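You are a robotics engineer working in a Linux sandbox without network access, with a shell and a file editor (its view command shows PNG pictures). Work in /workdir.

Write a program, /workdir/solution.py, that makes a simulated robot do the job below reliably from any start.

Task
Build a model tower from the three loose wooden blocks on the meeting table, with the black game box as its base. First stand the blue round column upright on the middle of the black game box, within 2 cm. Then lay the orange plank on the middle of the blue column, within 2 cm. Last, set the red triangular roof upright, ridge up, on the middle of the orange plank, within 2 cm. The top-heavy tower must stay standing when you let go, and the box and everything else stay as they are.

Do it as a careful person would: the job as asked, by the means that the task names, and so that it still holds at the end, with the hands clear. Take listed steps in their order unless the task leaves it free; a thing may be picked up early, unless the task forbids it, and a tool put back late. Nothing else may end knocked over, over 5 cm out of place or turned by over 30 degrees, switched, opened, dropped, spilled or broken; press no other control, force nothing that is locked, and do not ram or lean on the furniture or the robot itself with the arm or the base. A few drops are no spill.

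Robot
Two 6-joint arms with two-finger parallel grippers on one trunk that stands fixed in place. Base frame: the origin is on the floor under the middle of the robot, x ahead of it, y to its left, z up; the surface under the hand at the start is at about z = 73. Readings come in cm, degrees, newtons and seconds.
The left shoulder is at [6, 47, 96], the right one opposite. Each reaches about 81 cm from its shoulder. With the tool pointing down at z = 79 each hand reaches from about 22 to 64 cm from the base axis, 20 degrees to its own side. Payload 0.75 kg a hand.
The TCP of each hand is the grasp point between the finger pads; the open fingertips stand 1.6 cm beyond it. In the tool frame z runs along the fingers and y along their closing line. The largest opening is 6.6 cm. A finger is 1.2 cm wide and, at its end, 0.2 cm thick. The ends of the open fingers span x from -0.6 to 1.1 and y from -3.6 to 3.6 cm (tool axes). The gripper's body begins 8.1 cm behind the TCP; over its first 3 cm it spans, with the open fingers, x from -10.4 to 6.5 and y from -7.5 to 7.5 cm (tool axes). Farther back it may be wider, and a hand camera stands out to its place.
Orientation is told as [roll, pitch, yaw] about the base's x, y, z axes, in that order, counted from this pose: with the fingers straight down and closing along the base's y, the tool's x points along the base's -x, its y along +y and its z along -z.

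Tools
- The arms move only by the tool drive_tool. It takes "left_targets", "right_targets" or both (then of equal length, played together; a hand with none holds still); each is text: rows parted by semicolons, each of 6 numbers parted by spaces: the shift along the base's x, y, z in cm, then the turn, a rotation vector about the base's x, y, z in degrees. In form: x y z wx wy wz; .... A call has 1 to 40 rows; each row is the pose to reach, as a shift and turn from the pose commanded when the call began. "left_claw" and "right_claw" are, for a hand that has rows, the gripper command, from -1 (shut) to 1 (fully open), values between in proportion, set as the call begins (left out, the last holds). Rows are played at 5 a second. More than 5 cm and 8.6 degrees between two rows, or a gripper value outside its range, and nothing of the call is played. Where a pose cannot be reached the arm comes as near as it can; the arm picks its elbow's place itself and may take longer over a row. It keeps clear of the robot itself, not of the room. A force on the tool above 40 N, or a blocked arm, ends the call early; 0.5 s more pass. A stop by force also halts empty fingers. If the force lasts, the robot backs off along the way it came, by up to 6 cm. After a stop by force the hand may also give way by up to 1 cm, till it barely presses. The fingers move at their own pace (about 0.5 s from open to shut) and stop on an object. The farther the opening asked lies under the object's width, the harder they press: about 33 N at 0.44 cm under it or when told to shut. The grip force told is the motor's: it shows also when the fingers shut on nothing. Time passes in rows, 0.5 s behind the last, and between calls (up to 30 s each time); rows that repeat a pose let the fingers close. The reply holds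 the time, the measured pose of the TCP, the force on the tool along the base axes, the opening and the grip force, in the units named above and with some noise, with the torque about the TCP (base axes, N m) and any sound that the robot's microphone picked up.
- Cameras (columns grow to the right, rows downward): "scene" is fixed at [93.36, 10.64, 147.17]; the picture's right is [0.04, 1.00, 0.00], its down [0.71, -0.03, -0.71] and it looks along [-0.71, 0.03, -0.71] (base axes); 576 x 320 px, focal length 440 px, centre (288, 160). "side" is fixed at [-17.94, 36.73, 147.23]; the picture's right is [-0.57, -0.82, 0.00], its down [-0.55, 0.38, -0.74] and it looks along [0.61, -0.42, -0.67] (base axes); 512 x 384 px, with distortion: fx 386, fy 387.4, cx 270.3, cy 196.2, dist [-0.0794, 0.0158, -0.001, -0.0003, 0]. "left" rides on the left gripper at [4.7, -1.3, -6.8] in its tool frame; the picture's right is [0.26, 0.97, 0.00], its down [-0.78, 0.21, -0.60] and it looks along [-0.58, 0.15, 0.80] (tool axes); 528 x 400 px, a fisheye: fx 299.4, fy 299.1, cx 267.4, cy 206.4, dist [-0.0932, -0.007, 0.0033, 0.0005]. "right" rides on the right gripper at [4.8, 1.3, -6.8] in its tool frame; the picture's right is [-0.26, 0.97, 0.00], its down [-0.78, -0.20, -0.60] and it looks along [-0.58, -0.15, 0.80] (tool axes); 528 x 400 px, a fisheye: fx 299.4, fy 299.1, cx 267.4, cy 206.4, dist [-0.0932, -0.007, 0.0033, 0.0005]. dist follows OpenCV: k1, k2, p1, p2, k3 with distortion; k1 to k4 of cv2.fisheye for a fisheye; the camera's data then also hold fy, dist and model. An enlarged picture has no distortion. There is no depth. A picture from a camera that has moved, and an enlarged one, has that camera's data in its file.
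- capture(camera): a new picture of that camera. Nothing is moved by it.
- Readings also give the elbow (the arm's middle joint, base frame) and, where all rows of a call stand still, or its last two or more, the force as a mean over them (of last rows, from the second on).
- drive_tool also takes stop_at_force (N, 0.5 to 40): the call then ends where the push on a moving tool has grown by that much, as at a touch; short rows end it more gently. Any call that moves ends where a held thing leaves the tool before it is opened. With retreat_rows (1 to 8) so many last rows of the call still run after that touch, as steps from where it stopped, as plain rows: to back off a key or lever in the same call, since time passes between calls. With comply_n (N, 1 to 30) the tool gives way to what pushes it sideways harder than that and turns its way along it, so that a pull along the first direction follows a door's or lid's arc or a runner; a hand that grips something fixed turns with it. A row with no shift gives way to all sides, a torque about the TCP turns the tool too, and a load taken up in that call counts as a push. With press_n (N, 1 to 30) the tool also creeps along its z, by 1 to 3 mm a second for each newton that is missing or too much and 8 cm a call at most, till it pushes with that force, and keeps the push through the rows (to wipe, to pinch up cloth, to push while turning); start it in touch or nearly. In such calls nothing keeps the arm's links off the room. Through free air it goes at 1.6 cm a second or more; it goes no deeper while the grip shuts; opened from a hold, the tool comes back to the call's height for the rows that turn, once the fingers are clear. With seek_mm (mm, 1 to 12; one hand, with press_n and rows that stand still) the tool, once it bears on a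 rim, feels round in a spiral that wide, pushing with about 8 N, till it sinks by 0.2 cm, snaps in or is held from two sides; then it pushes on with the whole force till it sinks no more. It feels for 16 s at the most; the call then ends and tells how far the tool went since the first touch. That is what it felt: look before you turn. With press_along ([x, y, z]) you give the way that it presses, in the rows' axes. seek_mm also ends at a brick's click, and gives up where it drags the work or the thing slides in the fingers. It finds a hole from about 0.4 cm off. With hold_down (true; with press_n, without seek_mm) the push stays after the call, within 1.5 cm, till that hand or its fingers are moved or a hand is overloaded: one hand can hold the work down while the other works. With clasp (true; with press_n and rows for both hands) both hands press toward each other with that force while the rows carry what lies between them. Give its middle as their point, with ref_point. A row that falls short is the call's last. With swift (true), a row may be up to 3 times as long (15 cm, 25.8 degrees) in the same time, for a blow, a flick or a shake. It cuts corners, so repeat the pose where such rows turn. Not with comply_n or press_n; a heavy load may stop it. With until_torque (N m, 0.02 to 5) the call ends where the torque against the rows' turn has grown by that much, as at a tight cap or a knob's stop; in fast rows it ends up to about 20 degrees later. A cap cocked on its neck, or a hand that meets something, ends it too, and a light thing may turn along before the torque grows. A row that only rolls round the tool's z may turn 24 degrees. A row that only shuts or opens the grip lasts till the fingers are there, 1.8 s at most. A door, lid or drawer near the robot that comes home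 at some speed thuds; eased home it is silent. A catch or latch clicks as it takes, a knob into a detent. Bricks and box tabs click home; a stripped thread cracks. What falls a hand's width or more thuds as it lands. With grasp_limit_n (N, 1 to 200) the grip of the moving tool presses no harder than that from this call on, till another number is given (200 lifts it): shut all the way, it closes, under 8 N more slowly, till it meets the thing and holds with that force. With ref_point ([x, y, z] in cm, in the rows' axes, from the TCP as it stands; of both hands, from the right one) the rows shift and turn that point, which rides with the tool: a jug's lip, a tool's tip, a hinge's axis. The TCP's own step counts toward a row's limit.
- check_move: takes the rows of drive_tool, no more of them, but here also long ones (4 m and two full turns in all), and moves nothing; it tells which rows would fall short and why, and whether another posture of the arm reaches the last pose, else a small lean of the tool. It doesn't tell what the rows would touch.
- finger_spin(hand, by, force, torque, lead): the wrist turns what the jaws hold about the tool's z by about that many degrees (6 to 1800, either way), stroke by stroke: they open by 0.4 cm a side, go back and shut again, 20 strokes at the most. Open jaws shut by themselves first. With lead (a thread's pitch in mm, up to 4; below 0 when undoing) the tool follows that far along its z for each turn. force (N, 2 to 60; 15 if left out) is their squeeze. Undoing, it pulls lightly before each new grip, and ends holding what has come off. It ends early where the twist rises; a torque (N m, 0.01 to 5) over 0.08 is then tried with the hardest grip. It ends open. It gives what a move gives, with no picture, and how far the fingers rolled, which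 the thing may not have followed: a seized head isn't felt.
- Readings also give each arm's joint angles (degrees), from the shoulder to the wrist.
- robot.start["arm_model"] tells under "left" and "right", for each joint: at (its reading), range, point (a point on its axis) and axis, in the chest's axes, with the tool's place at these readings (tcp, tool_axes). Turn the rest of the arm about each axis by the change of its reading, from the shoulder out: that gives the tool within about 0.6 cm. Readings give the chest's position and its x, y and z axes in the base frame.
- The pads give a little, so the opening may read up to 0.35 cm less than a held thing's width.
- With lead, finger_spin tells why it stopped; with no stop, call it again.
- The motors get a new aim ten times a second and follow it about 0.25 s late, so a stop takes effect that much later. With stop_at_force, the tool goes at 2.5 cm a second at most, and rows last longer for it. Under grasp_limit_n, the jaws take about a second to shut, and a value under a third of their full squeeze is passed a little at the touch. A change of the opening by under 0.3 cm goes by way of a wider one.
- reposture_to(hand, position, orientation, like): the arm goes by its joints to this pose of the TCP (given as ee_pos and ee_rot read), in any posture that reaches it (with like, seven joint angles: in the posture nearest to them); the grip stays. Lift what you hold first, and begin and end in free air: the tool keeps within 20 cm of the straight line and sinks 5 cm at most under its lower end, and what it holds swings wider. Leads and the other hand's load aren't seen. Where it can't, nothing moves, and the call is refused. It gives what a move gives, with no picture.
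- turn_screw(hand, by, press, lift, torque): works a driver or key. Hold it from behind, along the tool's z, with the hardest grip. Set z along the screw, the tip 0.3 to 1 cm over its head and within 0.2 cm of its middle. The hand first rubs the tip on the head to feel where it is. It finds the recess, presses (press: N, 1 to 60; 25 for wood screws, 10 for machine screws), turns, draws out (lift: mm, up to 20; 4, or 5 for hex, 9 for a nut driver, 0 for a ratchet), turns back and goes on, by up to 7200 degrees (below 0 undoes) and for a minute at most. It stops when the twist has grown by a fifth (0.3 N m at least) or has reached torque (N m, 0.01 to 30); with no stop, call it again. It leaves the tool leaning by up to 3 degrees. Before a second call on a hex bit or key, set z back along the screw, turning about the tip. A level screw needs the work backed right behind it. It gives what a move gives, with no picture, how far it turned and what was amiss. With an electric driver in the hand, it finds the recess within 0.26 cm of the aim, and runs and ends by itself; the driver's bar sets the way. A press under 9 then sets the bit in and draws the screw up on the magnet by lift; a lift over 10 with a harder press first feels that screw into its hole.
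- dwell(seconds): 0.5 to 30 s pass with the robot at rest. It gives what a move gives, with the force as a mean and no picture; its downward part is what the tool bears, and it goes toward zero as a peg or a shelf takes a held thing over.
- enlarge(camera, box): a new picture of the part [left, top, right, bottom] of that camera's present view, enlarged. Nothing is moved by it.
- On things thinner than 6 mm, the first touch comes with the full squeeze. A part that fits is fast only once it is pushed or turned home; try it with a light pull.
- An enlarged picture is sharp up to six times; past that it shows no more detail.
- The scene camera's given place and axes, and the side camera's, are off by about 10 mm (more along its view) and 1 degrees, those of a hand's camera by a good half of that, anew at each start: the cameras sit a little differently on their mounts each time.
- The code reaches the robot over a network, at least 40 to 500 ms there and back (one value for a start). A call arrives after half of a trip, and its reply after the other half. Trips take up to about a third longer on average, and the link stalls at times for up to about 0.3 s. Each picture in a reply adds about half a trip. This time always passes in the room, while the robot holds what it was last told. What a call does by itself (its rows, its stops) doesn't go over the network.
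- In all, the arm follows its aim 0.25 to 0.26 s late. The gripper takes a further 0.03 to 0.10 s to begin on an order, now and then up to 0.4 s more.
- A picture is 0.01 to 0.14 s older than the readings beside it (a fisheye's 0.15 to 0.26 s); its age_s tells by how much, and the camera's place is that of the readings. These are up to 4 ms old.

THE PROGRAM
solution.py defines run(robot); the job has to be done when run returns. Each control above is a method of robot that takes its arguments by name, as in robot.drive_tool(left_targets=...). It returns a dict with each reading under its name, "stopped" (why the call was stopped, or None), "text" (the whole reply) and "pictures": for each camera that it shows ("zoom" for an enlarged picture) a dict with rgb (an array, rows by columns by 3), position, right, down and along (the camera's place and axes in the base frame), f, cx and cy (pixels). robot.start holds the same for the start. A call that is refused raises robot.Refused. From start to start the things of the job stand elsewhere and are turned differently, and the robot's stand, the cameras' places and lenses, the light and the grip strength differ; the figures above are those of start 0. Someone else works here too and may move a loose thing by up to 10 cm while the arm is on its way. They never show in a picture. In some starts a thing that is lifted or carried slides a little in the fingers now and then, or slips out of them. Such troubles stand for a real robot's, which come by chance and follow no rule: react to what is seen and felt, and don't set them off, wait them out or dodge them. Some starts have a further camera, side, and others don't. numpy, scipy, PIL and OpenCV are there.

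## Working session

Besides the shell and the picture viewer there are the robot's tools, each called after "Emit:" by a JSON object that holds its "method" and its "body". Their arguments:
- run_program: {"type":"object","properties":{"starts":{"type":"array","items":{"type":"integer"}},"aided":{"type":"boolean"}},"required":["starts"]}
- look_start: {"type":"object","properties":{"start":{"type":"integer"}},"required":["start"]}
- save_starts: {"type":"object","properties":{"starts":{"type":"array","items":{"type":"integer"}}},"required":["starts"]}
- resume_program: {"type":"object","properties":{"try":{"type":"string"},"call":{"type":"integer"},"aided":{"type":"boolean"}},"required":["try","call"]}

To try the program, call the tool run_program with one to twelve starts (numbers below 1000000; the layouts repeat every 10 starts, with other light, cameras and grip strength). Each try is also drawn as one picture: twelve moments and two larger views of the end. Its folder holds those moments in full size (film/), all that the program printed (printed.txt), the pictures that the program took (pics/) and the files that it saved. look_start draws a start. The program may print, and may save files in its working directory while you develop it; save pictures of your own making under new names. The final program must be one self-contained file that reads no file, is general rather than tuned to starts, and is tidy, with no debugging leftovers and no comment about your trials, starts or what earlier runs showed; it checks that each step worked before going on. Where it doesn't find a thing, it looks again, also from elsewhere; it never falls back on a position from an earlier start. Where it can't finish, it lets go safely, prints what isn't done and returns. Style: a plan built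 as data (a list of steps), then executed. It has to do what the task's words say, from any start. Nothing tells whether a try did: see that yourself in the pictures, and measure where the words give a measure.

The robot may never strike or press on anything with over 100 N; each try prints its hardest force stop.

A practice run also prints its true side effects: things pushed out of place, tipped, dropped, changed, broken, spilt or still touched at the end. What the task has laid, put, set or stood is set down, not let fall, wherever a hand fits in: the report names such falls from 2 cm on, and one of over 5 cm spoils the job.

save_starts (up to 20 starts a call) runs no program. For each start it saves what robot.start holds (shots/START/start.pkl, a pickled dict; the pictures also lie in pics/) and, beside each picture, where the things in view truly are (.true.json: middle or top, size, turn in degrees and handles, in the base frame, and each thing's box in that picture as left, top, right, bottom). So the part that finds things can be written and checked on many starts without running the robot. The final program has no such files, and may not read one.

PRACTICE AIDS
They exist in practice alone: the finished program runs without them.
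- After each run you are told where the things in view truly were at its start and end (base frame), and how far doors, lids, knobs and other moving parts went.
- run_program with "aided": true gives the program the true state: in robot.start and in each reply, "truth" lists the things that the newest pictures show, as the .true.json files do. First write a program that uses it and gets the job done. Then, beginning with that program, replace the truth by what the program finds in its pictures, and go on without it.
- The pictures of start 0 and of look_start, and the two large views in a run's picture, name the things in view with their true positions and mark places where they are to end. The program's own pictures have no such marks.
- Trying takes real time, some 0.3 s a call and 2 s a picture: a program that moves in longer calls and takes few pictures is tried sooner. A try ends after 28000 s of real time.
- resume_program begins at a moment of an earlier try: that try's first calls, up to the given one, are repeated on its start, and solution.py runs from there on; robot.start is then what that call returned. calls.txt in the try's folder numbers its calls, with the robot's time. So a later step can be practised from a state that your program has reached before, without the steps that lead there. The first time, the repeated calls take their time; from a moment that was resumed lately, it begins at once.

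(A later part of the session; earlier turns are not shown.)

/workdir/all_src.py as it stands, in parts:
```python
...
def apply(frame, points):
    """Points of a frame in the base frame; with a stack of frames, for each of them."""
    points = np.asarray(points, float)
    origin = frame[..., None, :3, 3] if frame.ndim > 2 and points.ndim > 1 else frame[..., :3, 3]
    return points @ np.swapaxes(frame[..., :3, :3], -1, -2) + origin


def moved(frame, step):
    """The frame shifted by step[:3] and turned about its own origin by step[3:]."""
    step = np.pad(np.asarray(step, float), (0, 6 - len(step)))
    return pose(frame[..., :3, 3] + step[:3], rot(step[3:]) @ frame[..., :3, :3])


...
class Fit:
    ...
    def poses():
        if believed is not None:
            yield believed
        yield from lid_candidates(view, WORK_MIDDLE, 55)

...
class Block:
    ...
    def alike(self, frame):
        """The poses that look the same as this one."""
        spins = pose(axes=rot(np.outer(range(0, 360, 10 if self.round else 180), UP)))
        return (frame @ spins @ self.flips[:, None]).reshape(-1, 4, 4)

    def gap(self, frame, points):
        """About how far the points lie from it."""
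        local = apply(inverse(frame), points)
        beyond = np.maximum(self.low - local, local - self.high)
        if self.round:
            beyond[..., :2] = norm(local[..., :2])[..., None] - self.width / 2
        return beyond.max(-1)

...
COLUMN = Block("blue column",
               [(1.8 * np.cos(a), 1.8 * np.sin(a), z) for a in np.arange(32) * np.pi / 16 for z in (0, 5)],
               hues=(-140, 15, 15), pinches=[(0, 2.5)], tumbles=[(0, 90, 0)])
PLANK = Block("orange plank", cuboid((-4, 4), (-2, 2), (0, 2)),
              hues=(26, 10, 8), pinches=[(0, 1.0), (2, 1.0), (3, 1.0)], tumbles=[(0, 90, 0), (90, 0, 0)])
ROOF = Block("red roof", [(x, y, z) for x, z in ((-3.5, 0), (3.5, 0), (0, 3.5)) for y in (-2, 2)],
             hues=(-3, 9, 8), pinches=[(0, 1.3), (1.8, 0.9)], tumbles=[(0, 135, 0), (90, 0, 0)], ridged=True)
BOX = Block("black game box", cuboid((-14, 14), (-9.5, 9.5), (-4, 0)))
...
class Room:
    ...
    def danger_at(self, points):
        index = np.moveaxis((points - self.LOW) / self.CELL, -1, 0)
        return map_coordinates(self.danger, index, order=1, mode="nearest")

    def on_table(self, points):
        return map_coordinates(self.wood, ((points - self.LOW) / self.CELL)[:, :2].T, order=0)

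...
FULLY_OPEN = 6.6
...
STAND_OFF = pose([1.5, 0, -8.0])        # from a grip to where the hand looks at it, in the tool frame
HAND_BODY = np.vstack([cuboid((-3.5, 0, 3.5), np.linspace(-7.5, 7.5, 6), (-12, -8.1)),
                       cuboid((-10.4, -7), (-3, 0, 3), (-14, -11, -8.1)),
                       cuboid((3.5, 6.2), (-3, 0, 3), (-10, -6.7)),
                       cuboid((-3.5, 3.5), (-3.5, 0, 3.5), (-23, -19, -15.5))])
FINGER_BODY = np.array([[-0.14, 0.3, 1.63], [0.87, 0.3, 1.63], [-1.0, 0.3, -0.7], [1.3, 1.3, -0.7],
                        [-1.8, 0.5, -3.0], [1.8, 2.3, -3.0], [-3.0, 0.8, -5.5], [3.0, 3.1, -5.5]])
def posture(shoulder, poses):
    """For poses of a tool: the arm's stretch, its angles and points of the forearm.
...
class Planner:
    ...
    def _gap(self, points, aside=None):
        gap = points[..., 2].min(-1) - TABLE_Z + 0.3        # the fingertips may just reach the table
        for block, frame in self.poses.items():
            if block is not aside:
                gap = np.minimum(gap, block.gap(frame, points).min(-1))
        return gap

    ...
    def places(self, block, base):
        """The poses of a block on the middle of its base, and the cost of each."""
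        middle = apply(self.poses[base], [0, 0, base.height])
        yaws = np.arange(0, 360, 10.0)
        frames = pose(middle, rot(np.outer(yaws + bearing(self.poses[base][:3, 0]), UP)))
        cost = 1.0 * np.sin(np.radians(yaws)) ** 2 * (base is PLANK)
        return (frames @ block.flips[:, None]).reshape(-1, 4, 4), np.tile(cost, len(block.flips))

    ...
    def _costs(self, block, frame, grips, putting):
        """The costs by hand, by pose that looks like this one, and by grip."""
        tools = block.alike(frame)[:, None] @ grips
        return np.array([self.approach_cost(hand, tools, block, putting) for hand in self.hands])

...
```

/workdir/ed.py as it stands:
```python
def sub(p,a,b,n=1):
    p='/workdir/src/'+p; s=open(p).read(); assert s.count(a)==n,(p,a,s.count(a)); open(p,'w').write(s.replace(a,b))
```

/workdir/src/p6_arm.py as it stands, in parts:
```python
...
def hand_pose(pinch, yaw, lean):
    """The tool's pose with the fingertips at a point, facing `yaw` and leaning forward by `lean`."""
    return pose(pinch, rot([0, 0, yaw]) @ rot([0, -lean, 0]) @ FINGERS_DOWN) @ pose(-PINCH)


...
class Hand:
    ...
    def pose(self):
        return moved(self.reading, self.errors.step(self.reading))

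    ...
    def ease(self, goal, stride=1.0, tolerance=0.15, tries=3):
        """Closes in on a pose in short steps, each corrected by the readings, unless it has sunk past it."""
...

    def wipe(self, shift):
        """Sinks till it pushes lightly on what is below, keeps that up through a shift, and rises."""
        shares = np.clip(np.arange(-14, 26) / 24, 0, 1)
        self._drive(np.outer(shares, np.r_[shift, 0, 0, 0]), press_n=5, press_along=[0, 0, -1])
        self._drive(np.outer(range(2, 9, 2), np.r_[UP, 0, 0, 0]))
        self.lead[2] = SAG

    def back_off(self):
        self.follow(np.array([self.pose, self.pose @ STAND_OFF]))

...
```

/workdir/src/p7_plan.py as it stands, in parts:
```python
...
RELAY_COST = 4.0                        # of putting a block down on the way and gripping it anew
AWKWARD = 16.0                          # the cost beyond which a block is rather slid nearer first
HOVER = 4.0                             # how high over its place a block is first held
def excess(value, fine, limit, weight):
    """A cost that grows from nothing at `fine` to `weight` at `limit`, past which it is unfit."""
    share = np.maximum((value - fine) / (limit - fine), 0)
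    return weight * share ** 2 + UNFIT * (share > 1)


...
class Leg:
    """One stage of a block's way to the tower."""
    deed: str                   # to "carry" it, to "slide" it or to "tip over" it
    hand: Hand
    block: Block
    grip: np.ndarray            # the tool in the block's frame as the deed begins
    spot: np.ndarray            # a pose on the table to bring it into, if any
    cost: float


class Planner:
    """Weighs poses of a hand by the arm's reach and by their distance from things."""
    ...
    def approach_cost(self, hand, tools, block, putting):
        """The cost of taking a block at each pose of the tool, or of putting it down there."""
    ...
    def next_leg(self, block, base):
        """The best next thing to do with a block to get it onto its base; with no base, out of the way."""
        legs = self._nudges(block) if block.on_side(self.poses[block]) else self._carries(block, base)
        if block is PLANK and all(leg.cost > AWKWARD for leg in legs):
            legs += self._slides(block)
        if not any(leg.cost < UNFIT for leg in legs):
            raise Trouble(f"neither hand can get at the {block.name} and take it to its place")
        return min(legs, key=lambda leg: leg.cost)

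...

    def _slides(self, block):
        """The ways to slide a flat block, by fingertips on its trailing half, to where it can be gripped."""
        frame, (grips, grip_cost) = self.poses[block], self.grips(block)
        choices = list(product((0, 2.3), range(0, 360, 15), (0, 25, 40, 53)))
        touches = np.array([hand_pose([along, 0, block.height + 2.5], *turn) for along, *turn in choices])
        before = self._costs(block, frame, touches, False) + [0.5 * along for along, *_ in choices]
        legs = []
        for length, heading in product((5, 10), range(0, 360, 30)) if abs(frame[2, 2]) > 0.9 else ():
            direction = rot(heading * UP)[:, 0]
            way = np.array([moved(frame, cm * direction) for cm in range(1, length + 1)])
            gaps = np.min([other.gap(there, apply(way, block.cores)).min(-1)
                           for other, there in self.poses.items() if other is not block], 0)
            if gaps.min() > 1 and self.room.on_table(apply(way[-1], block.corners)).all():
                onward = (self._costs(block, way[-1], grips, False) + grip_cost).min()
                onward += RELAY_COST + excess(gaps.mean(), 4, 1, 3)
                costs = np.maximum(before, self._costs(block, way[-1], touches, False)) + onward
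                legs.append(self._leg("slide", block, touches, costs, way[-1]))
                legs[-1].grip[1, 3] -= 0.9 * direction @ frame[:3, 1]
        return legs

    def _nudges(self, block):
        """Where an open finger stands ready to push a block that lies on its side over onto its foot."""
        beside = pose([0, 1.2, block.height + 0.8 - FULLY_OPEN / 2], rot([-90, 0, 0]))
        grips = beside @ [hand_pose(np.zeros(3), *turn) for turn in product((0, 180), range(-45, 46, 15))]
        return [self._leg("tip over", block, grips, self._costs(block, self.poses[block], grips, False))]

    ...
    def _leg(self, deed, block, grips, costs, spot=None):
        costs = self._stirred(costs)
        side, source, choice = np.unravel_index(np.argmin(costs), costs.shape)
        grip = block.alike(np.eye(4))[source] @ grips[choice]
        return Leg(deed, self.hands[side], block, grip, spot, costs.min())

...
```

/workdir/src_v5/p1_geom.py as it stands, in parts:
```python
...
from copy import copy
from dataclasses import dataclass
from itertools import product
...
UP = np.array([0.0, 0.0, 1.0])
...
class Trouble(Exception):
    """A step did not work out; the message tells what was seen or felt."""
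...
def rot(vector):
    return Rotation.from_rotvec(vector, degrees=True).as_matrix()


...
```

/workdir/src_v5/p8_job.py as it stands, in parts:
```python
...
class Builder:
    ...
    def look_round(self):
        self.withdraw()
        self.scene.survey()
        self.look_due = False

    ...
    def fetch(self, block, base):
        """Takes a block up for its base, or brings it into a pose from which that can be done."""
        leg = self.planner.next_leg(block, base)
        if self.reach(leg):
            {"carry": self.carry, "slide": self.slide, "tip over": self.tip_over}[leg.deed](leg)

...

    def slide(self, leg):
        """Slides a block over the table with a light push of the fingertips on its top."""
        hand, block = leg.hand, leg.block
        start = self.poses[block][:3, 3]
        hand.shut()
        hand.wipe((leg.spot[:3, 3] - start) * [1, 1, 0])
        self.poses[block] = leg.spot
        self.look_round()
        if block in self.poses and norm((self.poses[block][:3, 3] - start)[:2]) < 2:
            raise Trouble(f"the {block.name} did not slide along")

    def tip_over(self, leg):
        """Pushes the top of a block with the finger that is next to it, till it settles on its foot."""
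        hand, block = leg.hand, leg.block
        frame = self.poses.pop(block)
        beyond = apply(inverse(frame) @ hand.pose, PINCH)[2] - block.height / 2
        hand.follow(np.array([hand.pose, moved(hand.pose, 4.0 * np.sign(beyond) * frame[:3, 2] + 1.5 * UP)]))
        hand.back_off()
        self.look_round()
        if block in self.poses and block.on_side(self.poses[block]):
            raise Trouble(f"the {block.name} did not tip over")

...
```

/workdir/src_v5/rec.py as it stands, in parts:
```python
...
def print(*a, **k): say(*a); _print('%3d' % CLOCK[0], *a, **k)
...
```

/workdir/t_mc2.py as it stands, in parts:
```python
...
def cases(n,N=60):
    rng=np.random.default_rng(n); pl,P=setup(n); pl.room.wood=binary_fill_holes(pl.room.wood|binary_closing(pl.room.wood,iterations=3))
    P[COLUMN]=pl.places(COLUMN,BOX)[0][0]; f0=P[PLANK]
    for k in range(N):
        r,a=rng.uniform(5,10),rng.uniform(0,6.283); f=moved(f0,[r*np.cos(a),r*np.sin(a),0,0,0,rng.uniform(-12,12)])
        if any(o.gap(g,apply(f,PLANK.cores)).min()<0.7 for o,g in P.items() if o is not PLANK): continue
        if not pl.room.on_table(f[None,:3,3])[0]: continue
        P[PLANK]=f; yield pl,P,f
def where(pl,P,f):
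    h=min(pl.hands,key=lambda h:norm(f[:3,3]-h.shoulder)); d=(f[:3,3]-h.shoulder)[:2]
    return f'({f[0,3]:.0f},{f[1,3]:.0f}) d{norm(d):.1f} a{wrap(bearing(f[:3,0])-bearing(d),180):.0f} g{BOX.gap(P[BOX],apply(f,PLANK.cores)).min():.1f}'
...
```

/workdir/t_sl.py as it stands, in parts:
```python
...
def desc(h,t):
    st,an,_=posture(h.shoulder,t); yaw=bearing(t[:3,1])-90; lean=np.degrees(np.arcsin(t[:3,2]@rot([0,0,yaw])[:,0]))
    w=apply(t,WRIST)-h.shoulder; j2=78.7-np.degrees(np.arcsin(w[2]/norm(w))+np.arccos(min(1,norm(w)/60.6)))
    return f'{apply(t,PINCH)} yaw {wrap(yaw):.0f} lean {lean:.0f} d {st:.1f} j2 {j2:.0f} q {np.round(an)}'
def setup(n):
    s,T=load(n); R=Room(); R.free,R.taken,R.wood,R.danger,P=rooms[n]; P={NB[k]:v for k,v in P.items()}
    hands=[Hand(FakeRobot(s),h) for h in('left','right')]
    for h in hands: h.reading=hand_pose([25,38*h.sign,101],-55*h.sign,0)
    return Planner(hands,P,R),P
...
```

```bash
cd /workdir && export OMP_NUM_THREADS=1 && cat > t_mc3.py <<'EOF'
from t_mc2 import *
def parts(pl,h,t):
    st,(roll,pitch,twist,lift),fo=posture(h.shoulder,t)
    fingers=FINGER_BODY+[0,FULLY_OPEN/2,0]; fingers=apply(t,np.vstack([fingers,fingers*[1,-1,1]])); body=apply(t,HAND_BODY)
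    return f'st {st:.1f} roll {roll:.0f} pitch {pitch:.0f} tw {twist:.0f} lift {lift:.1f} body {pl._gap(body,PLANK):.1f} fing {pl._gap(fingers,PLANK):.1f} dang {pl.room.danger_at(np.vstack([fingers,body])).max():.2f}'
for n in map(int,sys.argv[1:]):
    out=[]
    for pl,P,f in cases(n):
        grips,gc=pl.grips(PLANK); C=(pl._costs(PLANK,f,grips,False)+gc); c=C.min()
        if c>=12:
            i,j,k=np.unravel_index(C.argmin(),C.shape); t=PLANK.alike(f)[j]@grips[k]; h=pl.hands[i]
            out.append(f'{where(pl,P,f)} take {c:.0f} {desc(h,t)[-200:].split("]")[1].split(" d ")[0]} | {parts(pl,h,t)} | so: pitch {posture(h.shoulder,t@STAND_OFF)[1][1]:.0f}')
    print(n,*sorted(out),sep='\n')
EOF
python t_mc3.py 8
```

```text
8
(62,-10) d67.3 a-43 g0.7 take 13  yaw 3 lean 30 | st 58.9 roll -23 pitch 50 tw 47 lift 10.3 body 1.0 fing 0.4 dang 0.00 | so: pitch 46
(63,-7) d69.9 a-40 g1.2 take 110  yaw -153 lean -45 | st 53.5 roll -42 pitch 13 tw -130 lift 20.4 body -1.8 fing -1.4 dang 0.00 | so: pitch 13
(64,-10) d68.7 a-40 g2.5 take 14  yaw 24 lean 30 | st 58.9 roll -7 pitch 44 tw 14 lift 10.4 body 1.0 fing 0.4 dang 0.00 | so: pitch 36
(64,-5) d71.0 a-40 g1.0 take 110  yaw -152 lean -52 | st 55.2 roll -65 pitch 9 tw -109 lift 14.8 body -1.9 fing -1.3 dang 0.00 | so: pitch 9
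(65,-9) d70.1 a-26 g2.8 take 106  yaw -151 lean -37 | st 57.4 roll -7 pitch 29 tw -170 lift 13.5 body -1.9 fing 0.4 dang 0.00 | so: pitch 27
(66,-5) d73.0 a-30 g3.0 take 110  yaw -153 lean -52 | st 55.5 roll -63 pitch 11 tw -110 lift 14.1 body -1.9 fing -1.1 dang 0.00 | so: pitch 10
(66,-8) d71.6 a-34 g3.6 take 109  yaw -149 lean -37 | st 57.3 roll -6 pitch 28 tw -172 lift 13.8 body -1.9 fing 0.3 dang 0.00 | so: pitch 27
(67,-7) d73.0 a-38 g5.1 take 111  yaw -154 lean -52 | st 55.7 roll -57 pitch 9 tw -117 lift 13.7 body -1.9 fing -0.7 dang 0.00 | so: pitch 9
(67,-8) d72.3 a-31 g4.5 take 109  yaw -146 lean -37 | st 57.0 roll -0 pitch 27 tw -180 lift 14.4 body -1.9 fing 0.3 dang 0.00 | so: pitch 26
(68,-7) d74.1 a-41 g5.9 take 112  yaw -157 lean -52 | st 56.3 roll -58 pitch 14 tw -114 lift 12.2 body -1.9 fing -1.1 dang 0.00 | so: pitch 13
(69,-10) d73.0 a-33 g7.6 take 109  yaw -160 lean -52 | st 55.8 roll -64 pitch 13 tw -107 lift 13.5 body -1.9 fing 0.8 dang 0.00 | so: pitch 13
(69,-7) d74.1 a-41 g6.3 take 112  yaw -156 lean -52 | st 56.2 roll -57 pitch 13 tw -115 lift 12.5 body -1.9 fing -0.7 dang 0.00 | so: pitch 12
(69,-9) d73.5 a-23 g7.1 take 108  yaw -160 lean -52 | st 56.0 roll -63 pitch 14 tw -108 lift 13.0 body -1.9 fing 0.8 dang 0.00 | so: pitch 14
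(70,-6) d75.9 a-34 g6.8 take 118  yaw -159 lean -52 | st 58.0 roll -48 pitch 19 tw -122 lift 7.8 body -1.9 fing 0.3 dang 0.00 | so: pitch 16
(70,-8) d74.5 a-23 g7.6 take 110  yaw -150 lean -45 | st 57.1 roll -7 pitch 19 tw -171 lift 12.3 body -1.8 fing 0.8 dang 0.00 | so: pitch 14
(71,-6) d76.6 a-44 g7.9 take 133  yaw -160 lean -52 | st 59.1 roll -40 pitch 22 tw -131 lift 3.8 body -1.9 fing 0.8 dang 0.00 | so: pitch 17
(71,-9) d75.4 a-32 g8.9 take 117  yaw -169 lean -52 | st 58.2 roll -56 pitch 26 tw -110 lift 7.1 body -1.9 fing 0.8 dang 0.00 | so: pitch 25
(71,-9) d75.4 a-36 g9.2 take 116  yaw -154 lean -52 | st 57.1 roll -34 pitch 11 tw -142 lift 10.3 body -1.9 fing 0.8 dang 0.00 | so: pitch 7
(72,-11) d75.6 a-31 g11.0 take 118  yaw -171 lean -52 | st 58.3 roll -55 pitch 26 tw -111 lift 6.8 body -1.9 fing 0.8 dang 0.00 | so: pitch 24
(72,-14) d74.0 a-34 g11.8 take 111  yaw -155 lean -45 | st 57.0 roll -9 pitch 18 tw -168 lift 12.5 body -1.0 fing 0.8 dang 0.00 | so: pitch 14
(73,-10) d76.3 a-37 g10.9 take 121  yaw -156 lean -52 | st 58.1 roll -31 pitch 14 tw -144 lift 7.4 body -1.9 fing 0.8 dang 0.00 | so: pitch 9
(73,-12) d75.2 a-30 g11.7 take 113  yaw -161 lean -52 | st 56.9 roll -50 pitch 13 tw -123 lift 10.8 body -1.9 fing 0.8 dang 0.00 | so: pitch 11
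(73,-14) d74.5 a-36 g12.4 take 113  yaw -158 lean -52 | st 56.2 roll -44 pitch 9 tw -132 lift 12.6 body -1.9 fing 0.8 dang 0.00 | so: pitch 7
(73,-8) d77.3 a-37 g10.6 take 133  yaw -155 lean -52 | st 59.0 roll -24 pitch 17 tw -151 lift 4.0 body -1.9 fing 0.8 dang 0.00 | so: pitch 10
(74,-10) d77.1 a-27 g12.1 take 123  yaw -156 lean -52 | st 58.4 roll -25 pitch 15 tw -151 lift 6.2 body -1.9 fing 0.8 dang 0.00 | so: pitch 8
(74,-10) d77.4 a-38 g12.3 take 137  yaw -158 lean -52 | st 59.2 roll -27 pitch 19 tw -148 lift 3.2 body -1.9 fing 0.8 dang 0.00 | so: pitch 11
(74,-14) d75.7 a-21 g13.4 take 115  yaw -144 lean -52 | st 57.1 roll 46 pitch 13 tw 127 lift 10.2 body -1.4 fing 0.8 dang 0.06 | so: pitch 11
(74,-15) d74.6 a-29 g13.4 take 111  yaw -162 lean -52 | st 56.2 roll -54 pitch 11 tw -120 lift 12.5 body -1.9 fing 0.8 dang 0.02 | so: pitch 10
(74,-16) d74.8 a-18 g14.2 take 50  yaw 6 lean 52 | st 57.3 roll -59 pitch 23 tw 73 lift 9.9 body 1.2 fing 0.4 dang 0.01 | so: pitch 22
(74,-8) d78.6 a-33 g11.9 take 300  yaw -3 lean 0 | st 97.5 roll 180 pitch 116 tw -144 lift -26.2 body -22.8 fing -5.3 dang 0.38 | so: pitch 120
(75,-17) d74.8 a-20 g15.1 take 110  yaw -165 lean -52 | st 56.1 roll -55 pitch 11 tw -118 lift 12.7 body -1.4 fing 0.8 dang 0.02 | so: pitch 10
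(75,-18) d74.6 a-17 g15.5 take 50  yaw 6 lean 52 | st 56.9 roll -60 pitch 20 tw 72 lift 10.8 body 1.2 fing 0.4 dang 0.01 | so: pitch 20
(76,-16) d76.6 a-28 g15.9 take 124  yaw -172 lean -52 | st 58.7 roll -48 pitch 23 tw -121 lift 5.3 body -1.4 fing 0.8 dang 0.13 | so: pitch 20
```

```bash
cd /workdir && python - <<'EOF'
import cv2, numpy as np
ims=[cv2.resize(cv2.imread(f'shots/{n}/pics/000_scene.png'),(864,480)) for n in (8,6,4,2)]
cv2.imwrite('view/a.png',np.vstack([np.hstack(ims[:2]),np.hstack(ims[2:])]))
EOF
```

```text
(no output)
```

View /workdir/view/a.png

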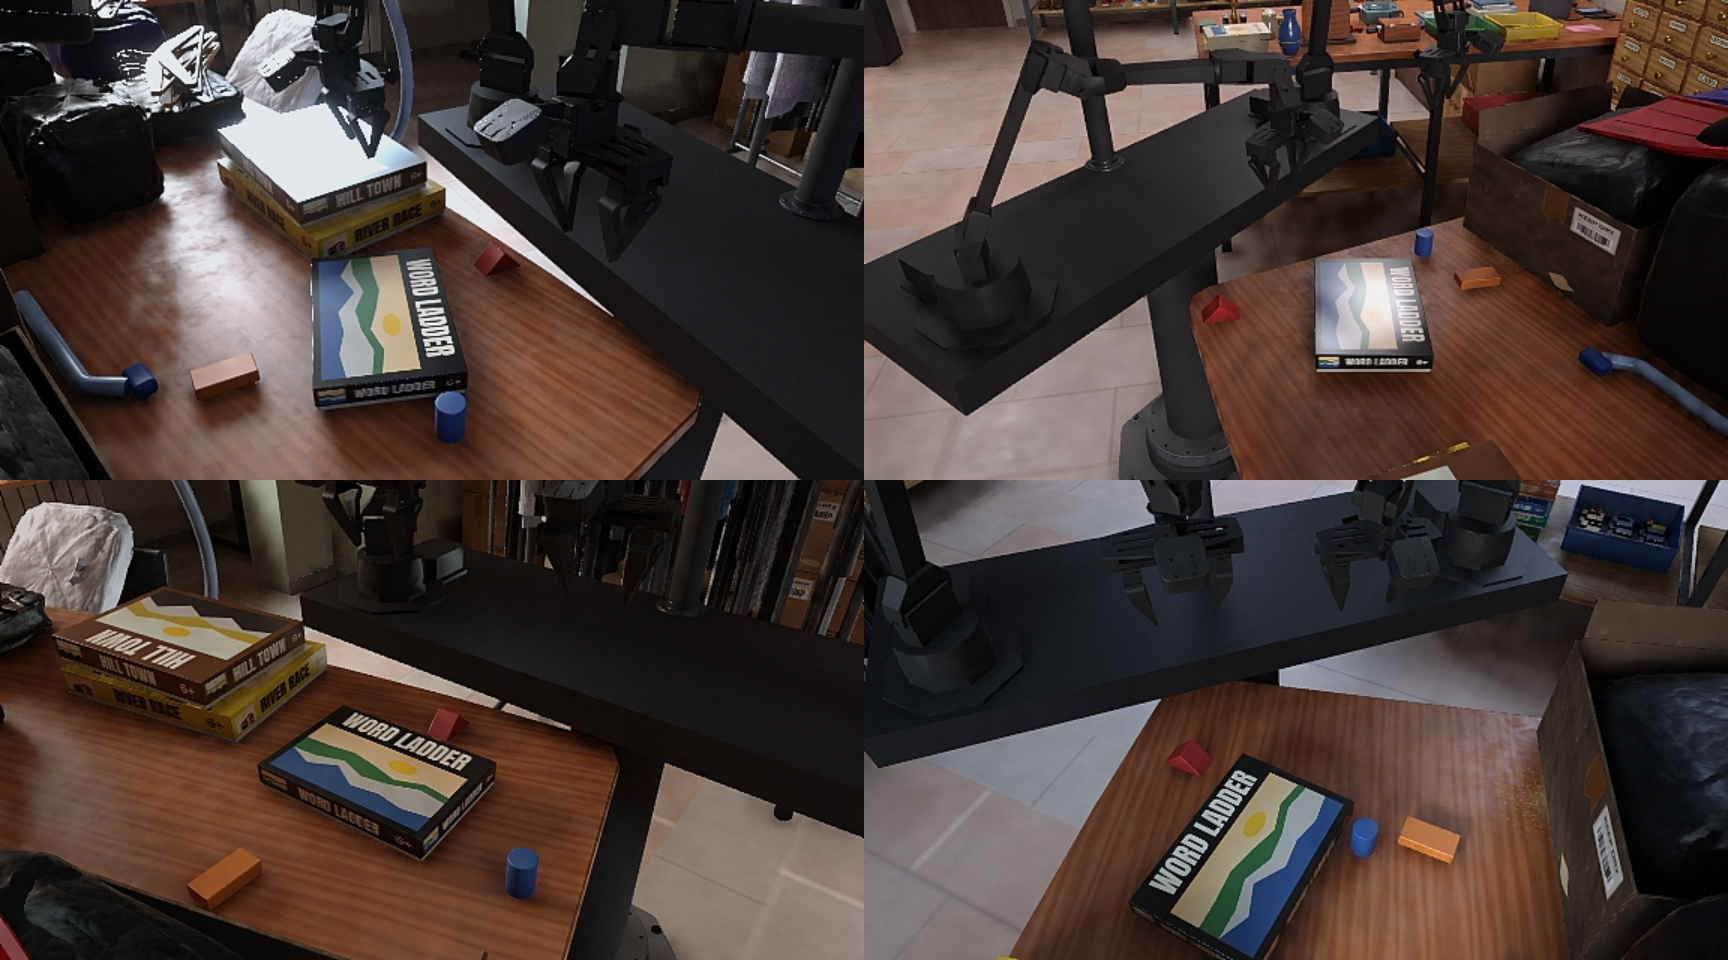

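```bash
cd /workdir && export OMP_NUM_THREADS=1 && grep -h -A14 -E "LEG carry orange" runs/01[034]*/printed.txt runs/01[34]*/dbg.txt runs/00[678]*/printed.txt 2>/dev/null | grep -E "LEG carry orange" | awk '{for(i=1;i<=NF;i++){if($i=="along")a=$(i+1); if($i=="skew")s=$(i+1)}; s=s<0?-s:s; print "along",a,"skew",s+0}' | sort | uniq -c; grep -h -E "LEG carry orange|shut" runs/01[034]*/printed.txt runs/01[34]*/dbg.txt runs/00[678]*/printed.txt 2>/dev/null | grep -A1 -E "LEG carry orange.*skew -?(22|32)" | cut -c1-150 | head -50
cat > t_mc4.py <<'EOF'
from t_mc2 import *
for n in map(int,sys.argv[1:]):
  for b in (COLUMN,ROOF):
    rng=np.random.default_rng(n); pl,P=setup(n); pl.room.wood=binary_fill_holes(pl.room.wood|binary_closing(pl.room.wood,iterations=3))
    if b is ROOF: P[COLUMN]=pl.places(COLUMN,BOX)[0][0]; P[PLANK]=pl.places(PLANK,COLUMN)[0][0]
    f0=P[b]; bad=[]; N=0
    for k in range(60):
        r,a=rng.uniform(5,10),rng.uniform(0,6.283); f=moved(f0,[r*np.cos(a),r*np.sin(a),0,0,0,rng.uniform(-12,12)])
        if any(o.gap(g,apply(f,b.cores)).min()<1.5 for o,g in P.items() if o is not b): continue
        if not pl.room.on_table(apply(f,b.corners)).all(): continue
        P[b]=f; N+=1
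        grips,gc=pl.grips(b); c=(pl._costs(b,f,grips,False)+gc).min()
        if c>=12: bad.append(f'({f[0,3]:.0f},{f[1,3]:.0f}) g{BOX.gap(P[BOX],apply(f,b.cores)).min():.1f} {c:.0f};')
    print(n,b.name,f'{len(bad)}/{N}',*sorted(bad),flush=True)
EOF
(python t_mc4.py 0 1 2 3 4 > /tmp/m0.txt & python t_mc4.py 5 6 7 8 9 > /tmp/m1.txt; wait); cat /tmp/m0.txt /tmp/m1.txt
```

```text
     20 along 0 skew 0
      2 along 0 skew 12
      2 along 0 skew 22
      6 along 0 skew 32
 59 LEG carry orange plank left cost 7.7 along 0 skew -32 [63.7 17.7 74.2] yaw 14 lean 37 d 56.0 q [ 42.  44. -75.] 
 79    shut 3.9
--
 46 LEG carry orange plank left cost 6.4 along 0 skew 32 [42.2 33.3 74.2] yaw -103 lean -30 d 41.7 q [34. 56. 44.] 
 67    shut 3.89
--
 64 LEG carry orange plank left cost 8.3 along 0 skew -32 [63.2 17.4 74.2] yaw 15 lean 45 d 54.9 q [ 57.  42. -91.] 
 84    shut 3.9
--
 66 LEG carry orange plank left cost 11.4 along 0 skew -32 [63.1 16.7 74.2] yaw 17 lean 53 d 54.9 q [  68.   46. -104.] 
 69 LEG carry orange plank left cost 12.2 along 0 skew -32 [63.5 14.  74.2] yaw 16 lean 53 d 56.6 q [ 65.  48. -99.] 
 88    shut 3.93
--
 43 LEG carry orange plank left cost 5.6 along 0 skew -22 [60.5 18.6 74.2] yaw 24 lean 38 d 54.7 q [ 45.  49. -89.] 
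 64    shut 3.94
--
 43 LEG carry orange plank left cost 5.3 along 0 skew -22 [60.6 19.5 74.2] yaw 23 lean 30 d 55.1 q [ 34.  50. -77.] 
 69    shut 3.9
--
 57 LEG carry orange plank left cost 8.7 along 0 skew -32 [64.2 17.2 74.2] yaw 14 lean 37 d 56.6 q [ 40.  45. -73.] 
 83    shut 3.91
0 blue column 0/33
0 red roof 0/28
1 blue column 0/34
1 red roof 0/23
2 blue column 0/25
2 red roof 0/31
3 blue column 0/35
3 red roof 0/35
4 blue column 0/44
4 red roof 0/25
5 blue column 0/36
5 red roof 1/37 (19,-11) g10.6 101;
6 blue column 0/42
6 red roof 0/30
7 blue column 0/36
7 red roof 0/28
8 blue column 0/41
8 red roof 0/27
9 blue column 0/28
9 red roof 0/20
```

```bash
cd /workdir && export OMP_NUM_THREADS=1 && cat > /tmp/e.py <<'EOF'
from ed import sub
s=open('/workdir/src/p7_plan.py').read()
a=s.index('    def _slides(self, block):'); b=s.index('    def _nudges(self, block):')
s=s[:a]+'''    def _swings(self, block):
        """The ways to turn a flat block so that it can be gripped: an open finger pushes one end round."""
        frame, (grips, grip_cost) = self.poses[block], self.grips(block)
        stances = list(product((25, 35, 50), (1, -1), (0, 15, 30, 38, 45, 52)))
        legs = []
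        for end, sense in product((0, 180), (-1, 1)) if frame[2, 2] > 0.9 else ():
            facing = pose(axes=rot(end * UP))
            finger, pivot = apply(facing, [[block.low[0] - 1.3, -0.7 * sense, 1.5], [3, 9 * sense, 0]])
            way = frame @ pose(pivot, rot(np.outer(range(0, 41, 4), sense * UP))) @ pose(-pivot)
            gaps = np.min([other.gap(there, apply(way, block.cores)).min(-1)
                           for other, there in self.poses.items() if other is not block], 0)
            if gaps.min() > 0 and self.room.on_table(apply(way[-1], block.corners)).all():
                stroke = apply(way, finger) - apply(frame, finger)
                touches = np.array([pose(finger, rot((end - sense * slant) * UP))
                                    @ hand_pose([FULLY_OPEN / 2, 0, 0], 90 * sense * flip, lean * flip)
                                    for slant, flip, lean in stances])
                tools = np.array([moved(frame @ touches, shift) for shift in stroke[::5]])
                costs = np.array([self.approach_cost(hand, tools, block, False).max(0) for hand in self.hands])
                costs += (self._costs(block, way[-1], grips, False) + grip_cost).min() + RELAY_COST
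                costs += excess(gaps.min(), 3, 0, 2) + [(slant < 30) for slant, *_ in stances]
                legs.append(replace(self._leg("swing", block, touches, costs[:, None], way[-1]), stroke=stroke))
        return legs

'''+s[b:]
open('/workdir/src/p7_plan.py','w').write(s)
sub('p7_plan.py','legs += self._slides(block)','legs += self._swings(block)')
sub('p7_plan.py','''# the cost beyond which a block is rather slid nearer first''','''# the cost beyond which a block is rather swung round first''')
sub('p7_plan.py','''to "carry" it, to "slide" it or''','''to "carry" it, to "swing" it or''')
sub('p7_plan.py','''    cost: float

''','''    cost: float
    stroke: np.ndarray = None   # the shifts through which a finger pushes it

''')
sub('p1_geom.py','from dataclasses import dataclass','from dataclasses import dataclass, replace')
s=open('/workdir/src/p6_arm.py').read()
a=s.index('    def wipe(self, shift):'); b=s.index('    def back_off(self):')
open('/workdir/src/p6_arm.py','w').write(s[:a]+s[b:])
s=open('/workdir/src/p8_job.py').read()
a=s.index('    def slide(self, leg):'); b=s.index('    def tip_over(self, leg):')
open('/workdir/src/p8_job.py','w').write(s[:a]+'''    def swing(self, leg):
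        """Pushes one end of a block round with the finger that is next to it, and checks that it turned."""
        hand, block = leg.hand, leg.block
        frame, self.poses[block] = self.poses[block], leg.spot
        for shift in leg.stroke[1:]:
            hand.ease(moved(frame @ leg.grip, shift), tries=0)
        hand.back_off()
        self.look_round()
        if block in self.poses and abs(self.poses[block][:3, 0] @ frame[:3, 1]) < 0.2:
            raise Trouble(f"the {block.name} did not swing round")

'''+s[b:])
sub('p8_job.py','"slide": self.slide','"swing": self.swing')
s=open('/workdir/src/rec.py').read()
open('/workdir/src/rec.py','w').write(''.join(l for l in s.splitlines(True) if "'wipe'" not in l))
EOF
PYTHONPATH=. python /tmp/e.py && ./mk.sh && cat > t_mc5.py <<'EOF'
from t_mc2 import *
for n in map(int,sys.argv[1:]):
    out=[]; N=0
    for pl,P,f in cases(n):
        N+=1; grips,gc=pl.grips(PLANK); c=(pl._costs(PLANK,f,grips,False)+gc).min()
        if c>=11:
            L=sorted(pl._swings(PLANK),key=lambda l:l.cost); m=f'   {where(pl,P,f)} take {c:.0f} '
            if L:
                l=L[0]; on=(pl._costs(PLANK,l.spot,grips,False)+gc).min()
                m+=f'swing {l.cost:.1f} onward {on:.1f} to {where(pl,P,l.spot)} | {desc(l.hand,f@l.grip).split("]",1)[1]}'
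            out.append((min(c,L[0].cost if L else 999)>=100,m))
    print(n,f'unfit {sum(o[0] for o in out)}/{N}',*[o[1] for o in sorted(out)],sep='\n',flush=True)
EOF
(python t_mc5.py 1 2 3 > /tmp/m0.txt & python t_mc5.py 6 8 > /tmp/m1.txt; wait); cat /tmp/m0.txt /tmp/m1.txt
```

```text
1854 solution.py
1
unfit 0/50
   (50,10) d57.7 a86 g1.4 take 106 swing 7.4 onward 2.2 to (55,14) d58.7 a40 g1.0 |  yaw -9 lean 15 d 50.8 j2 47 q [ 13.  44. -45.  32.]
2
unfit 0/56
   (59,10) d65.0 a87 g7.9 take 14 swing 6.6 onward 2.0 to (63,15) d65.9 a41 g14.2 |  yaw 176 lean -30 d 53.8 j2 55 q [ 31.  39. 119.  24.]
   (60,9) d66.2 a85 g8.4 take 120 swing 8.3 onward 3.2 to (65,14) d67.3 a39 g14.7 |  yaw 175 lean -30 d 54.7 j2 57 q [ 29.  40. 123.  22.]
   (61,11) d65.5 a88 g9.6 take 119 swing 7.3 onward 2.4 to (64,16) d66.3 a42 g15.9 |  yaw -1 lean 30 d 54.8 j2 57 q [ 29.  42. -60.  22.]
   (61,7) d68.4 a-89 g7.2 take 116 swing 12.0 onward 5.8 to (57,1) d68.9 a-44 g1.1 |  yaw -71 lean 38 d 56.3 j2 62 q [-40.  42.  70.  17.]
   (61,8) d67.5 a76 g8.7 take 113 swing 8.6 onward 3.9 to (66,12) d69.5 a31 g15.0 |  yaw -14 lean 30 d 55.2 j2 57 q [ 22.  37. -41.  21.]
   (61,9) d66.4 a90 g8.6 take 138 swing 8.5 onward 3.4 to (57,4) d66.8 a-45 g2.6 |  yaw -70 lean 30 d 56.1 j2 60 q [-29.  46.  61.  19.]
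   (61,9) d66.6 a89 g8.4 take 129 swing 9.0 onward 3.6 to (57,3) d67.0 a-46 g2.3 |  yaw -71 lean 30 d 56.6 j2 61 q [-29.  47.  61.  18.]
   (63,12) d66.7 a83 g12.1 take 121 swing 8.0 onward 3.4 to (67,17) d67.9 a38 g18.4 |  yaw -3 lean 30 d 55.3 j2 58 q [ 27.  41. -53.  21.]
   (64,16) d65.8 a84 g16.0 take 115 swing 7.2 onward 2.4 to (68,22) d66.9 a39 g22.3 |  yaw 16 lean 38 d 54.6 j2 58 q [ 45.  46. -85.  21.]
3
unfit 2/49
   (60,13) d64.0 a88 g2.2 take 14 swing 109.8 onward 1.9 to (64,18) d64.6 a43 g8.6 |  yaw -179 lean -15 d 56.8 j2 59 q [ 11.  57. 136.  19.]
   (63,11) d67.4 a76 g1.9 take 113 swing 17.3 onward 4.4 to (68,16) d69.4 a31 g8.6 |  yaw 169 lean -15 d 59.0 j2 67 q [  7.  62. 152.  12.]
   (63,14) d65.7 a80 g3.6 take 13 swing 8.3 onward 2.1 to (67,18) d67.2 a35 g10.2 |  yaw -5 lean 30 d 53.9 j2 55 q [ 27.  37. -51.  24.]
   (66,13) d69.0 a66 g4.6 take 116 swing 10.5 onward 5.2 to (71,17) d72.0 a21 g11.3 |  yaw -19 lean 30 d 55.7 j2 59 q [ 13.  35. -23.  20.]
   (68,21) d67.7 a74 g12.6 take 12 swing 125.5 onward 5.6 to (64,15) d66.3 a-61 g6.0 |  yaw -74 lean 45 d 58.9 j2 71 q [-49.  59.  88.   8.]
   (63,11) d67.9 a72 g1.5 take 115 swing 114.3 onward 5.2 to (69,15) d70.3 a27 g8.3 |  yaw -15 lean 30 d 55.2 j2 57 q [ 19.  36. -35.  21.]
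   (65,11) d69.2 a83 g2.5 take 300 swing 116.2 onward 6.0 to (69,16) d70.4 a38 g9.0 |  yaw -3 lean 30 d 57.8 j2 64 q [ 23.  47. -48.  14.]
6
unfit 12/56
   (63,13) d66.8 a82 g5.0 take 119 swing 9.8 onward 3.4 to (68,18) d68.2 a36 g11.2 |  yaw 176 lean -30 d 54.7 j2 57 q [ 27.  39. 128.  22.]
   (65,10) d69.1 a69 g5.1 take 113 swing 12.4 onward 6.2 to (70,14) d71.9 a24 g11.3 |  yaw 162 lean -30 d 55.5 j2 59 q [ 16.  35. 152.  20.]
   (65,12) d69.0 a82 g6.0 take 300 swing 13.2 onward 5.8 to (69,17) d70.4 a37 g12.2 |  yaw -4 lean 30 d 57.4 j2 63 q [ 23.  45. -47.  16.]
   (65,9) d70.4 a77 g4.2 take 300 swing 19.3 onward 10.1 to (70,13) d72.3 a32 g10.4 |  yaw -11 lean 30 d 58.1 j2 65 q [ 19.  45. -38.  13.]
   (66,12) d69.0 a83 g6.7 take 300 swing 13.3 onward 5.8 to (70,17) d70.3 a38 g12.9 |  yaw -2 lean 30 d 57.6 j2 64 q [ 23.  46. -48.  15.]
   (67,14) d69.6 a82 g8.6 take 300 swing 15.9 onward 7.9 to (71,19) d71.0 a36 g14.8 |  yaw -2 lean 30 d 57.9 j2 65 q [ 22.  46. -45.  14.]
   (67,14) d69.7 a79 g9.3 take 300 swing 14.9 onward 7.9 to (72,19) d71.4 a34 g15.5 |  yaw -4 lean 38 d 55.8 j2 60 q [ 36.  34. -57.  18.]
   (68,14) d70.6 a64 g9.9 take 115 swing 17.5 onward 8.9 to (74,17) d73.8 a19 g16.1 |  yaw -5 lean 45 d 53.7 j2 58 q [ 57.  26. -77.  21.]
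   (69,17) d70.4 a81 g12.2 take 300 swing 21.2 onward 12.6 to (73,22) d71.9 a35 g18.4 |  yaw 15 lean 45 d 57.2 j2 66 q [ 51.  46. -84.  13.]
   (70,16) d70.7 a66 g12.5 take 117 swing 26.3 onward 10.6 to (75,20) d73.6 a22 g18.8 |  yaw 1 lean 52 d 53.1 j2 59 q [  78.   28. -101.   20.]
   (71,22) d69.5 a67 g16.4 take 14 swing 416.7 onward 56.9 to (66,17) d67.4 a-68 g10.3 |  yaw 110 lean -52 d 60.0 j2 79 q [-55.  59. -93.  -1.]
   (67,10) d70.9 a86 g6.1 take 300 swing 119.3 onward 9.8 to (63,5) d70.9 a-49 g0.8 |  yaw 120 lean -38 d 58.3 j2 68 q [ -34.   43. -122.   11.]
   (67,10) d71.3 a83 g6.5 take 300 swing 121.4 onward 10.9 to (63,5) d71.1 a-51 g1.0 |  yaw -63 lean 45 d 58.3 j2 69 q [-46.  41.  70.  10.]
   (69,17) d69.5 a76 g12.3 take 300 swing 125.9 onward 6.8 to (65,12) d68.5 a-58 g6.7 |  yaw 116 lean -38 d 59.0 j2 70 q [ -37.   51. -112.    8.]
   (69,20) d68.8 a75 g14.0 take 121 swing 128.1 onward 8.4 to (65,15) d67.6 a-60 g8.4 |  yaw -63 lean 38 d 58.9 j2 70 q [-37.  52.  69.   9.]
   (69,9) d73.3 a63 g8.2 take 300 swing 132.7 onward 120.5 to (75,13) d76.6 a19 g14.5 |  yaw -22 lean 38 d 57.5 j2 65 q [ 14.  30. -21.  14.]
   (70,16) d70.9 a62 g13.0 take 115 swing 119.0 onward 12.7 to (75,20) d74.4 a17 g19.2 |  yaw 161 lean -38 d 54.6 j2 58 q [ 16.  22. 158.  20.]
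   (71,12) d73.8 a78 g10.9 take 300 swing 127.9 onward 115.4 to (75,17) d75.6 a34 g17.1 |  yaw -5 lean 45 d 58.2 j2 69 q [ 41.  34. -59.  10.]
   (71,18) d71.2 a71 g14.0 take 300 swing 395.3 onward 19.0 to (66,13) d69.5 a-64 g8.0 |  yaw 111 lean -52 d 60.3 j2 82 q [-53.  57. -99.  -3.]
   (72,21) d71.4 a58 g17.4 take 114 swing 697.4 onward 125.0 to (67,17) d68.4 a-78 g10.7 |  yaw -79 lean 52 d 64.8 j2 86 q [-52.  72.  85.  -7.]
   (73,20) d71.8 a58 g17.4 take 116 swing 710.0 onward 129.3 to (68,16) d68.7 a-77 g10.7 |  yaw 101 lean -52 d 64.9 j2 86 q [-52.  71. -95.  -8.]
   (73,22) d71.4 a58 g18.1 take 113 swing 694.5 onward 124.5 to (68,17) d68.3 a-78 g11.4 |  yaw -78 lean 52 d 64.8 j2 86 q [-52.  72.  85.  -7.]
   (73,22) d71.5 a65 g18.1 take 120 swing 589.6 onward 116.6 to (68,17) d69.1 a-71 g12.0 |  yaw 109 lean -52 d 62.6 j2 87 q [-52.  66. -99.  -8.]
8
unfit 29/54
   (62,-10) d67.3 a-43 g0.7 take 13 swing 114.8 onward 7.6 to (68,-11) d72.3 a0 g7.3 |  yaw -149 lean -30 d 52.0 j2 52 q [  -4.   25. -174.   27.]
   (64,-10) d68.7 a-40 g2.5 take 14 swing 119.4 onward 11.4 to (70,-11) d73.9 a3 g9.1 |  yaw 32 lean 30 d 54.0 j2 55 q [-0. 30.  0. 24.]
   (74,-16) d74.8 a-18 g14.2 take 50 swing 1782.4 onward 8.5 to (68,-17) d68.7 a-60 g8.3 |  yaw -59 lean 0 d 76.4 j2 79 q [-0. 90. 81. -0.]
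   (75,-18) d74.6 a-17 g15.5 take 50 swing 1769.7 onward 7.1 to (68,-19) d68.5 a-58 g9.5 |  yaw -59 lean 0 d 76.4 j2 79 q [-0. 90. 79. -0.]
   (63,-7) d69.9 a-40 g1.2 take 110 swing 223.3 onward 108.3 to (70,-7) d75.1 a3 g7.8 |  yaw -145 lean -38 d 52.4 j2 54 q [  1.  16. 178.  25.]
   (64,-5) d71.0 a-40 g1.0 take 110 swing 222.5 onward 112.0 to (70,-6) d76.2 a3 g7.5 |  yaw 36 lean 45 d 52.2 j2 55 q [ 5.  7. -5. 24.]
   (65,-9) d70.1 a-26 g2.8 take 106 swing 230.8 onward 113.7 to (71,-8) d76.0 a16 g9.6 |  yaw -133 lean -52 d 50.5 j2 55 q [103.  16.  64.  23.]
   (66,-5) d73.0 a-30 g3.0 take 110 swing 449.4 onward 300.0 to (72,-5) d78.8 a12 g9.8 |  yaw -135 lean -52 d 52.9 j2 59 q [89. 11. 82. 20.]
   (66,-8) d71.6 a-34 g3.6 take 109 swing 232.2 onward 117.4 to (72,-8) d77.1 a8 g10.3 |  yaw 39 lean 45 d 52.9 j2 56 q [ 32.  11. -37.  22.]
   (67,-7) d73.0 a-38 g5.1 take 111 swing 257.6 onward 132.1 to (74,-8) d78.3 a4 g11.8 |  yaw 34 lean 45 d 54.2 j2 59 q [  9.  12. -10.  20.]
   (67,-8) d72.3 a-31 g4.5 take 109 swing 258.1 onward 136.2 to (73,-7) d78.1 a12 g11.2 |  yaw 42 lean 52 d 52.5 j2 58 q [ 91.  11. -99.  21.]
   (68,-7) d74.1 a-41 g5.9 take 112 swing 494.7 onward 300.0 to (75,-8) d79.2 a2 g12.5 |  yaw 31 lean 52 d 53.8 j2 60 q [-32.   2.  33.  19.]
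   (69,-10) d73.0 a-33 g7.6 take 109 swing 450.6 onward 300.0 to (76,-10) d78.7 a10 g14.3 |  yaw -142 lean -52 d 52.8 j2 59 q [94.  9. 80. 20.]
   (69,-7) d74.1 a-41 g6.3 take 112 swing 456.1 onward 300.0 to (75,-8) d79.2 a2 g12.9 |  yaw -148 lean -52 d 53.5 j2 60 q [ -30.    1. -150.   19.]
   (69,-9) d73.5 a-23 g7.1 take 108 swing 733.2 onward 300.0 to (75,-8) d79.5 a19 g13.9 |  yaw -132 lean -52 d 54.3 j2 62 q [76. 19. 89. 17.]
   (70,-6) d75.9 a-34 g6.8 take 118 swing 727.8 onward 300.0 to (76,-6) d81.5 a8 g13.5 |  yaw -141 lean -52 d 55.5 j2 64 q [ 51.   9. 124.  15.]
   (70,-8) d74.5 a-23 g7.6 take 110 swing 762.9 onward 300.0 to (76,-7) d80.5 a18 g14.3 |  yaw -132 lean -52 d 55.2 j2 64 q [70. 20. 96. 15.]
   (71,-6) d76.6 a-44 g7.9 take 133 swing 679.4 onward 300.0 to (77,-7) d81.5 a-1 g14.4 |  yaw 28 lean 52 d 56.3 j2 65 q [-26.   9.  29.  13.]
   (71,-9) d75.4 a-32 g8.9 take 117 swing 726.7 onward 300.0 to (77,-9) d81.0 a10 g15.6 |  yaw -141 lean -52 d 55.1 j2 63 q [ 63.  10. 111.  15.]
   (71,-9) d75.4 a-36 g9.2 take 116 swing 671.9 onward 300.0 to (78,-10) d80.8 a6 g15.8 |  yaw -146 lean -52 d 54.8 j2 63 q [ 51.   6. 126.  16.]
   (72,-11) d75.6 a-31 g11.0 take 118 swing 733.7 onward 300.0 to (79,-11) d81.2 a11 g17.7 |  yaw -143 lean -52 d 55.3 j2 64 q [ 61.  11. 112.  15.]
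   (72,-14) d74.0 a-34 g11.8 take 111 swing 450.6 onward 300.0 to (79,-15) d79.6 a9 g18.3 |  yaw -147 lean -52 d 53.6 j2 60 q [80.  7. 94. 18.]
   (73,-10) d76.3 a-37 g10.9 take 121 swing 721.4 onward 300.0 to (79,-11) d81.7 a5 g17.4 |  yaw -148 lean -52 d 55.7 j2 65 q [ 29.   7. 149.  14.]
   (73,-12) d75.2 a-30 g11.7 take 113 swing 731.7 onward 300.0 to (79,-13) d81.0 a12 g18.4 |  yaw -143 lean -52 d 55.1 j2 63 q [ 66.  12. 106.  15.]
   (73,-14) d74.5 a-36 g12.4 take 113 swing 451.7 onward 300.0 to (79,-15) d79.9 a6 g18.8 |  yaw -150 lean -52 d 53.9 j2 61 q [ 70.   5. 106.  18.]
   (73,-8) d77.3 a-37 g10.6 take 133 swing 747.4 onward 300.0 to (79,-9) d82.6 a5 g17.1 |  yaw -147 lean -52 d 56.7 j2 67 q [ 21.   9. 156.  12.]
   (74,-10) d77.1 a-27 g12.1 take 123 swing 833.3 onward 300.0 to (80,-10) d83.0 a15 g18.8 |  yaw -138 lean -52 d 57.3 j2 69 q [ 52.  19. 118.  10.]
   (74,-10) d77.4 a-38 g12.3 take 137 swing 1853.0 onward 300.0 to (80,-11) d82.5 a-76 g18.6 |  yaw 130 lean -52 d 68.5 j2 86 q [ -20.   33. -155.   -7.]
   (74,-14) d75.7 a-21 g13.4 take 115 swing 834.4 onward 300.0 to (81,-13) d81.8 a20 g20.2 |  yaw -136 lean -52 d 56.7 j2 67 q [ 61.  23. 104.  12.]
   (74,-15) d74.6 a-29 g13.4 take 111 swing 723.9 onward 300.0 to (80,-16) d80.4 a13 g20.1 |  yaw -144 lean -52 d 54.6 j2 62 q [71. 13. 99. 16.]
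   (74,-8) d78.6 a-33 g11.9 take 300 swing 2542.9 onward 300.0 to (68,-8) d73.3 a-75 g5.5 |  yaw 112 lean 15 d 79.2 j2 79 q [ 15.  89. -89.  -1.]
   (75,-17) d74.8 a-20 g15.1 take 110 swing 1773.9 onward 9.3 to (68,-18) d68.8 a-62 g8.9 |  yaw -62 lean 0 d 76.4 j2 79 q [-0. 90. 83. -0.]
   (76,-16) d76.6 a-28 g15.9 take 124 swing 2127.1 onward 136.5 to (70,-15) d71.0 a-70 g9.4 |  yaw 111 lean -0 d 77.7 j2 79 q [ -0.  90. -89.  -0.]
```

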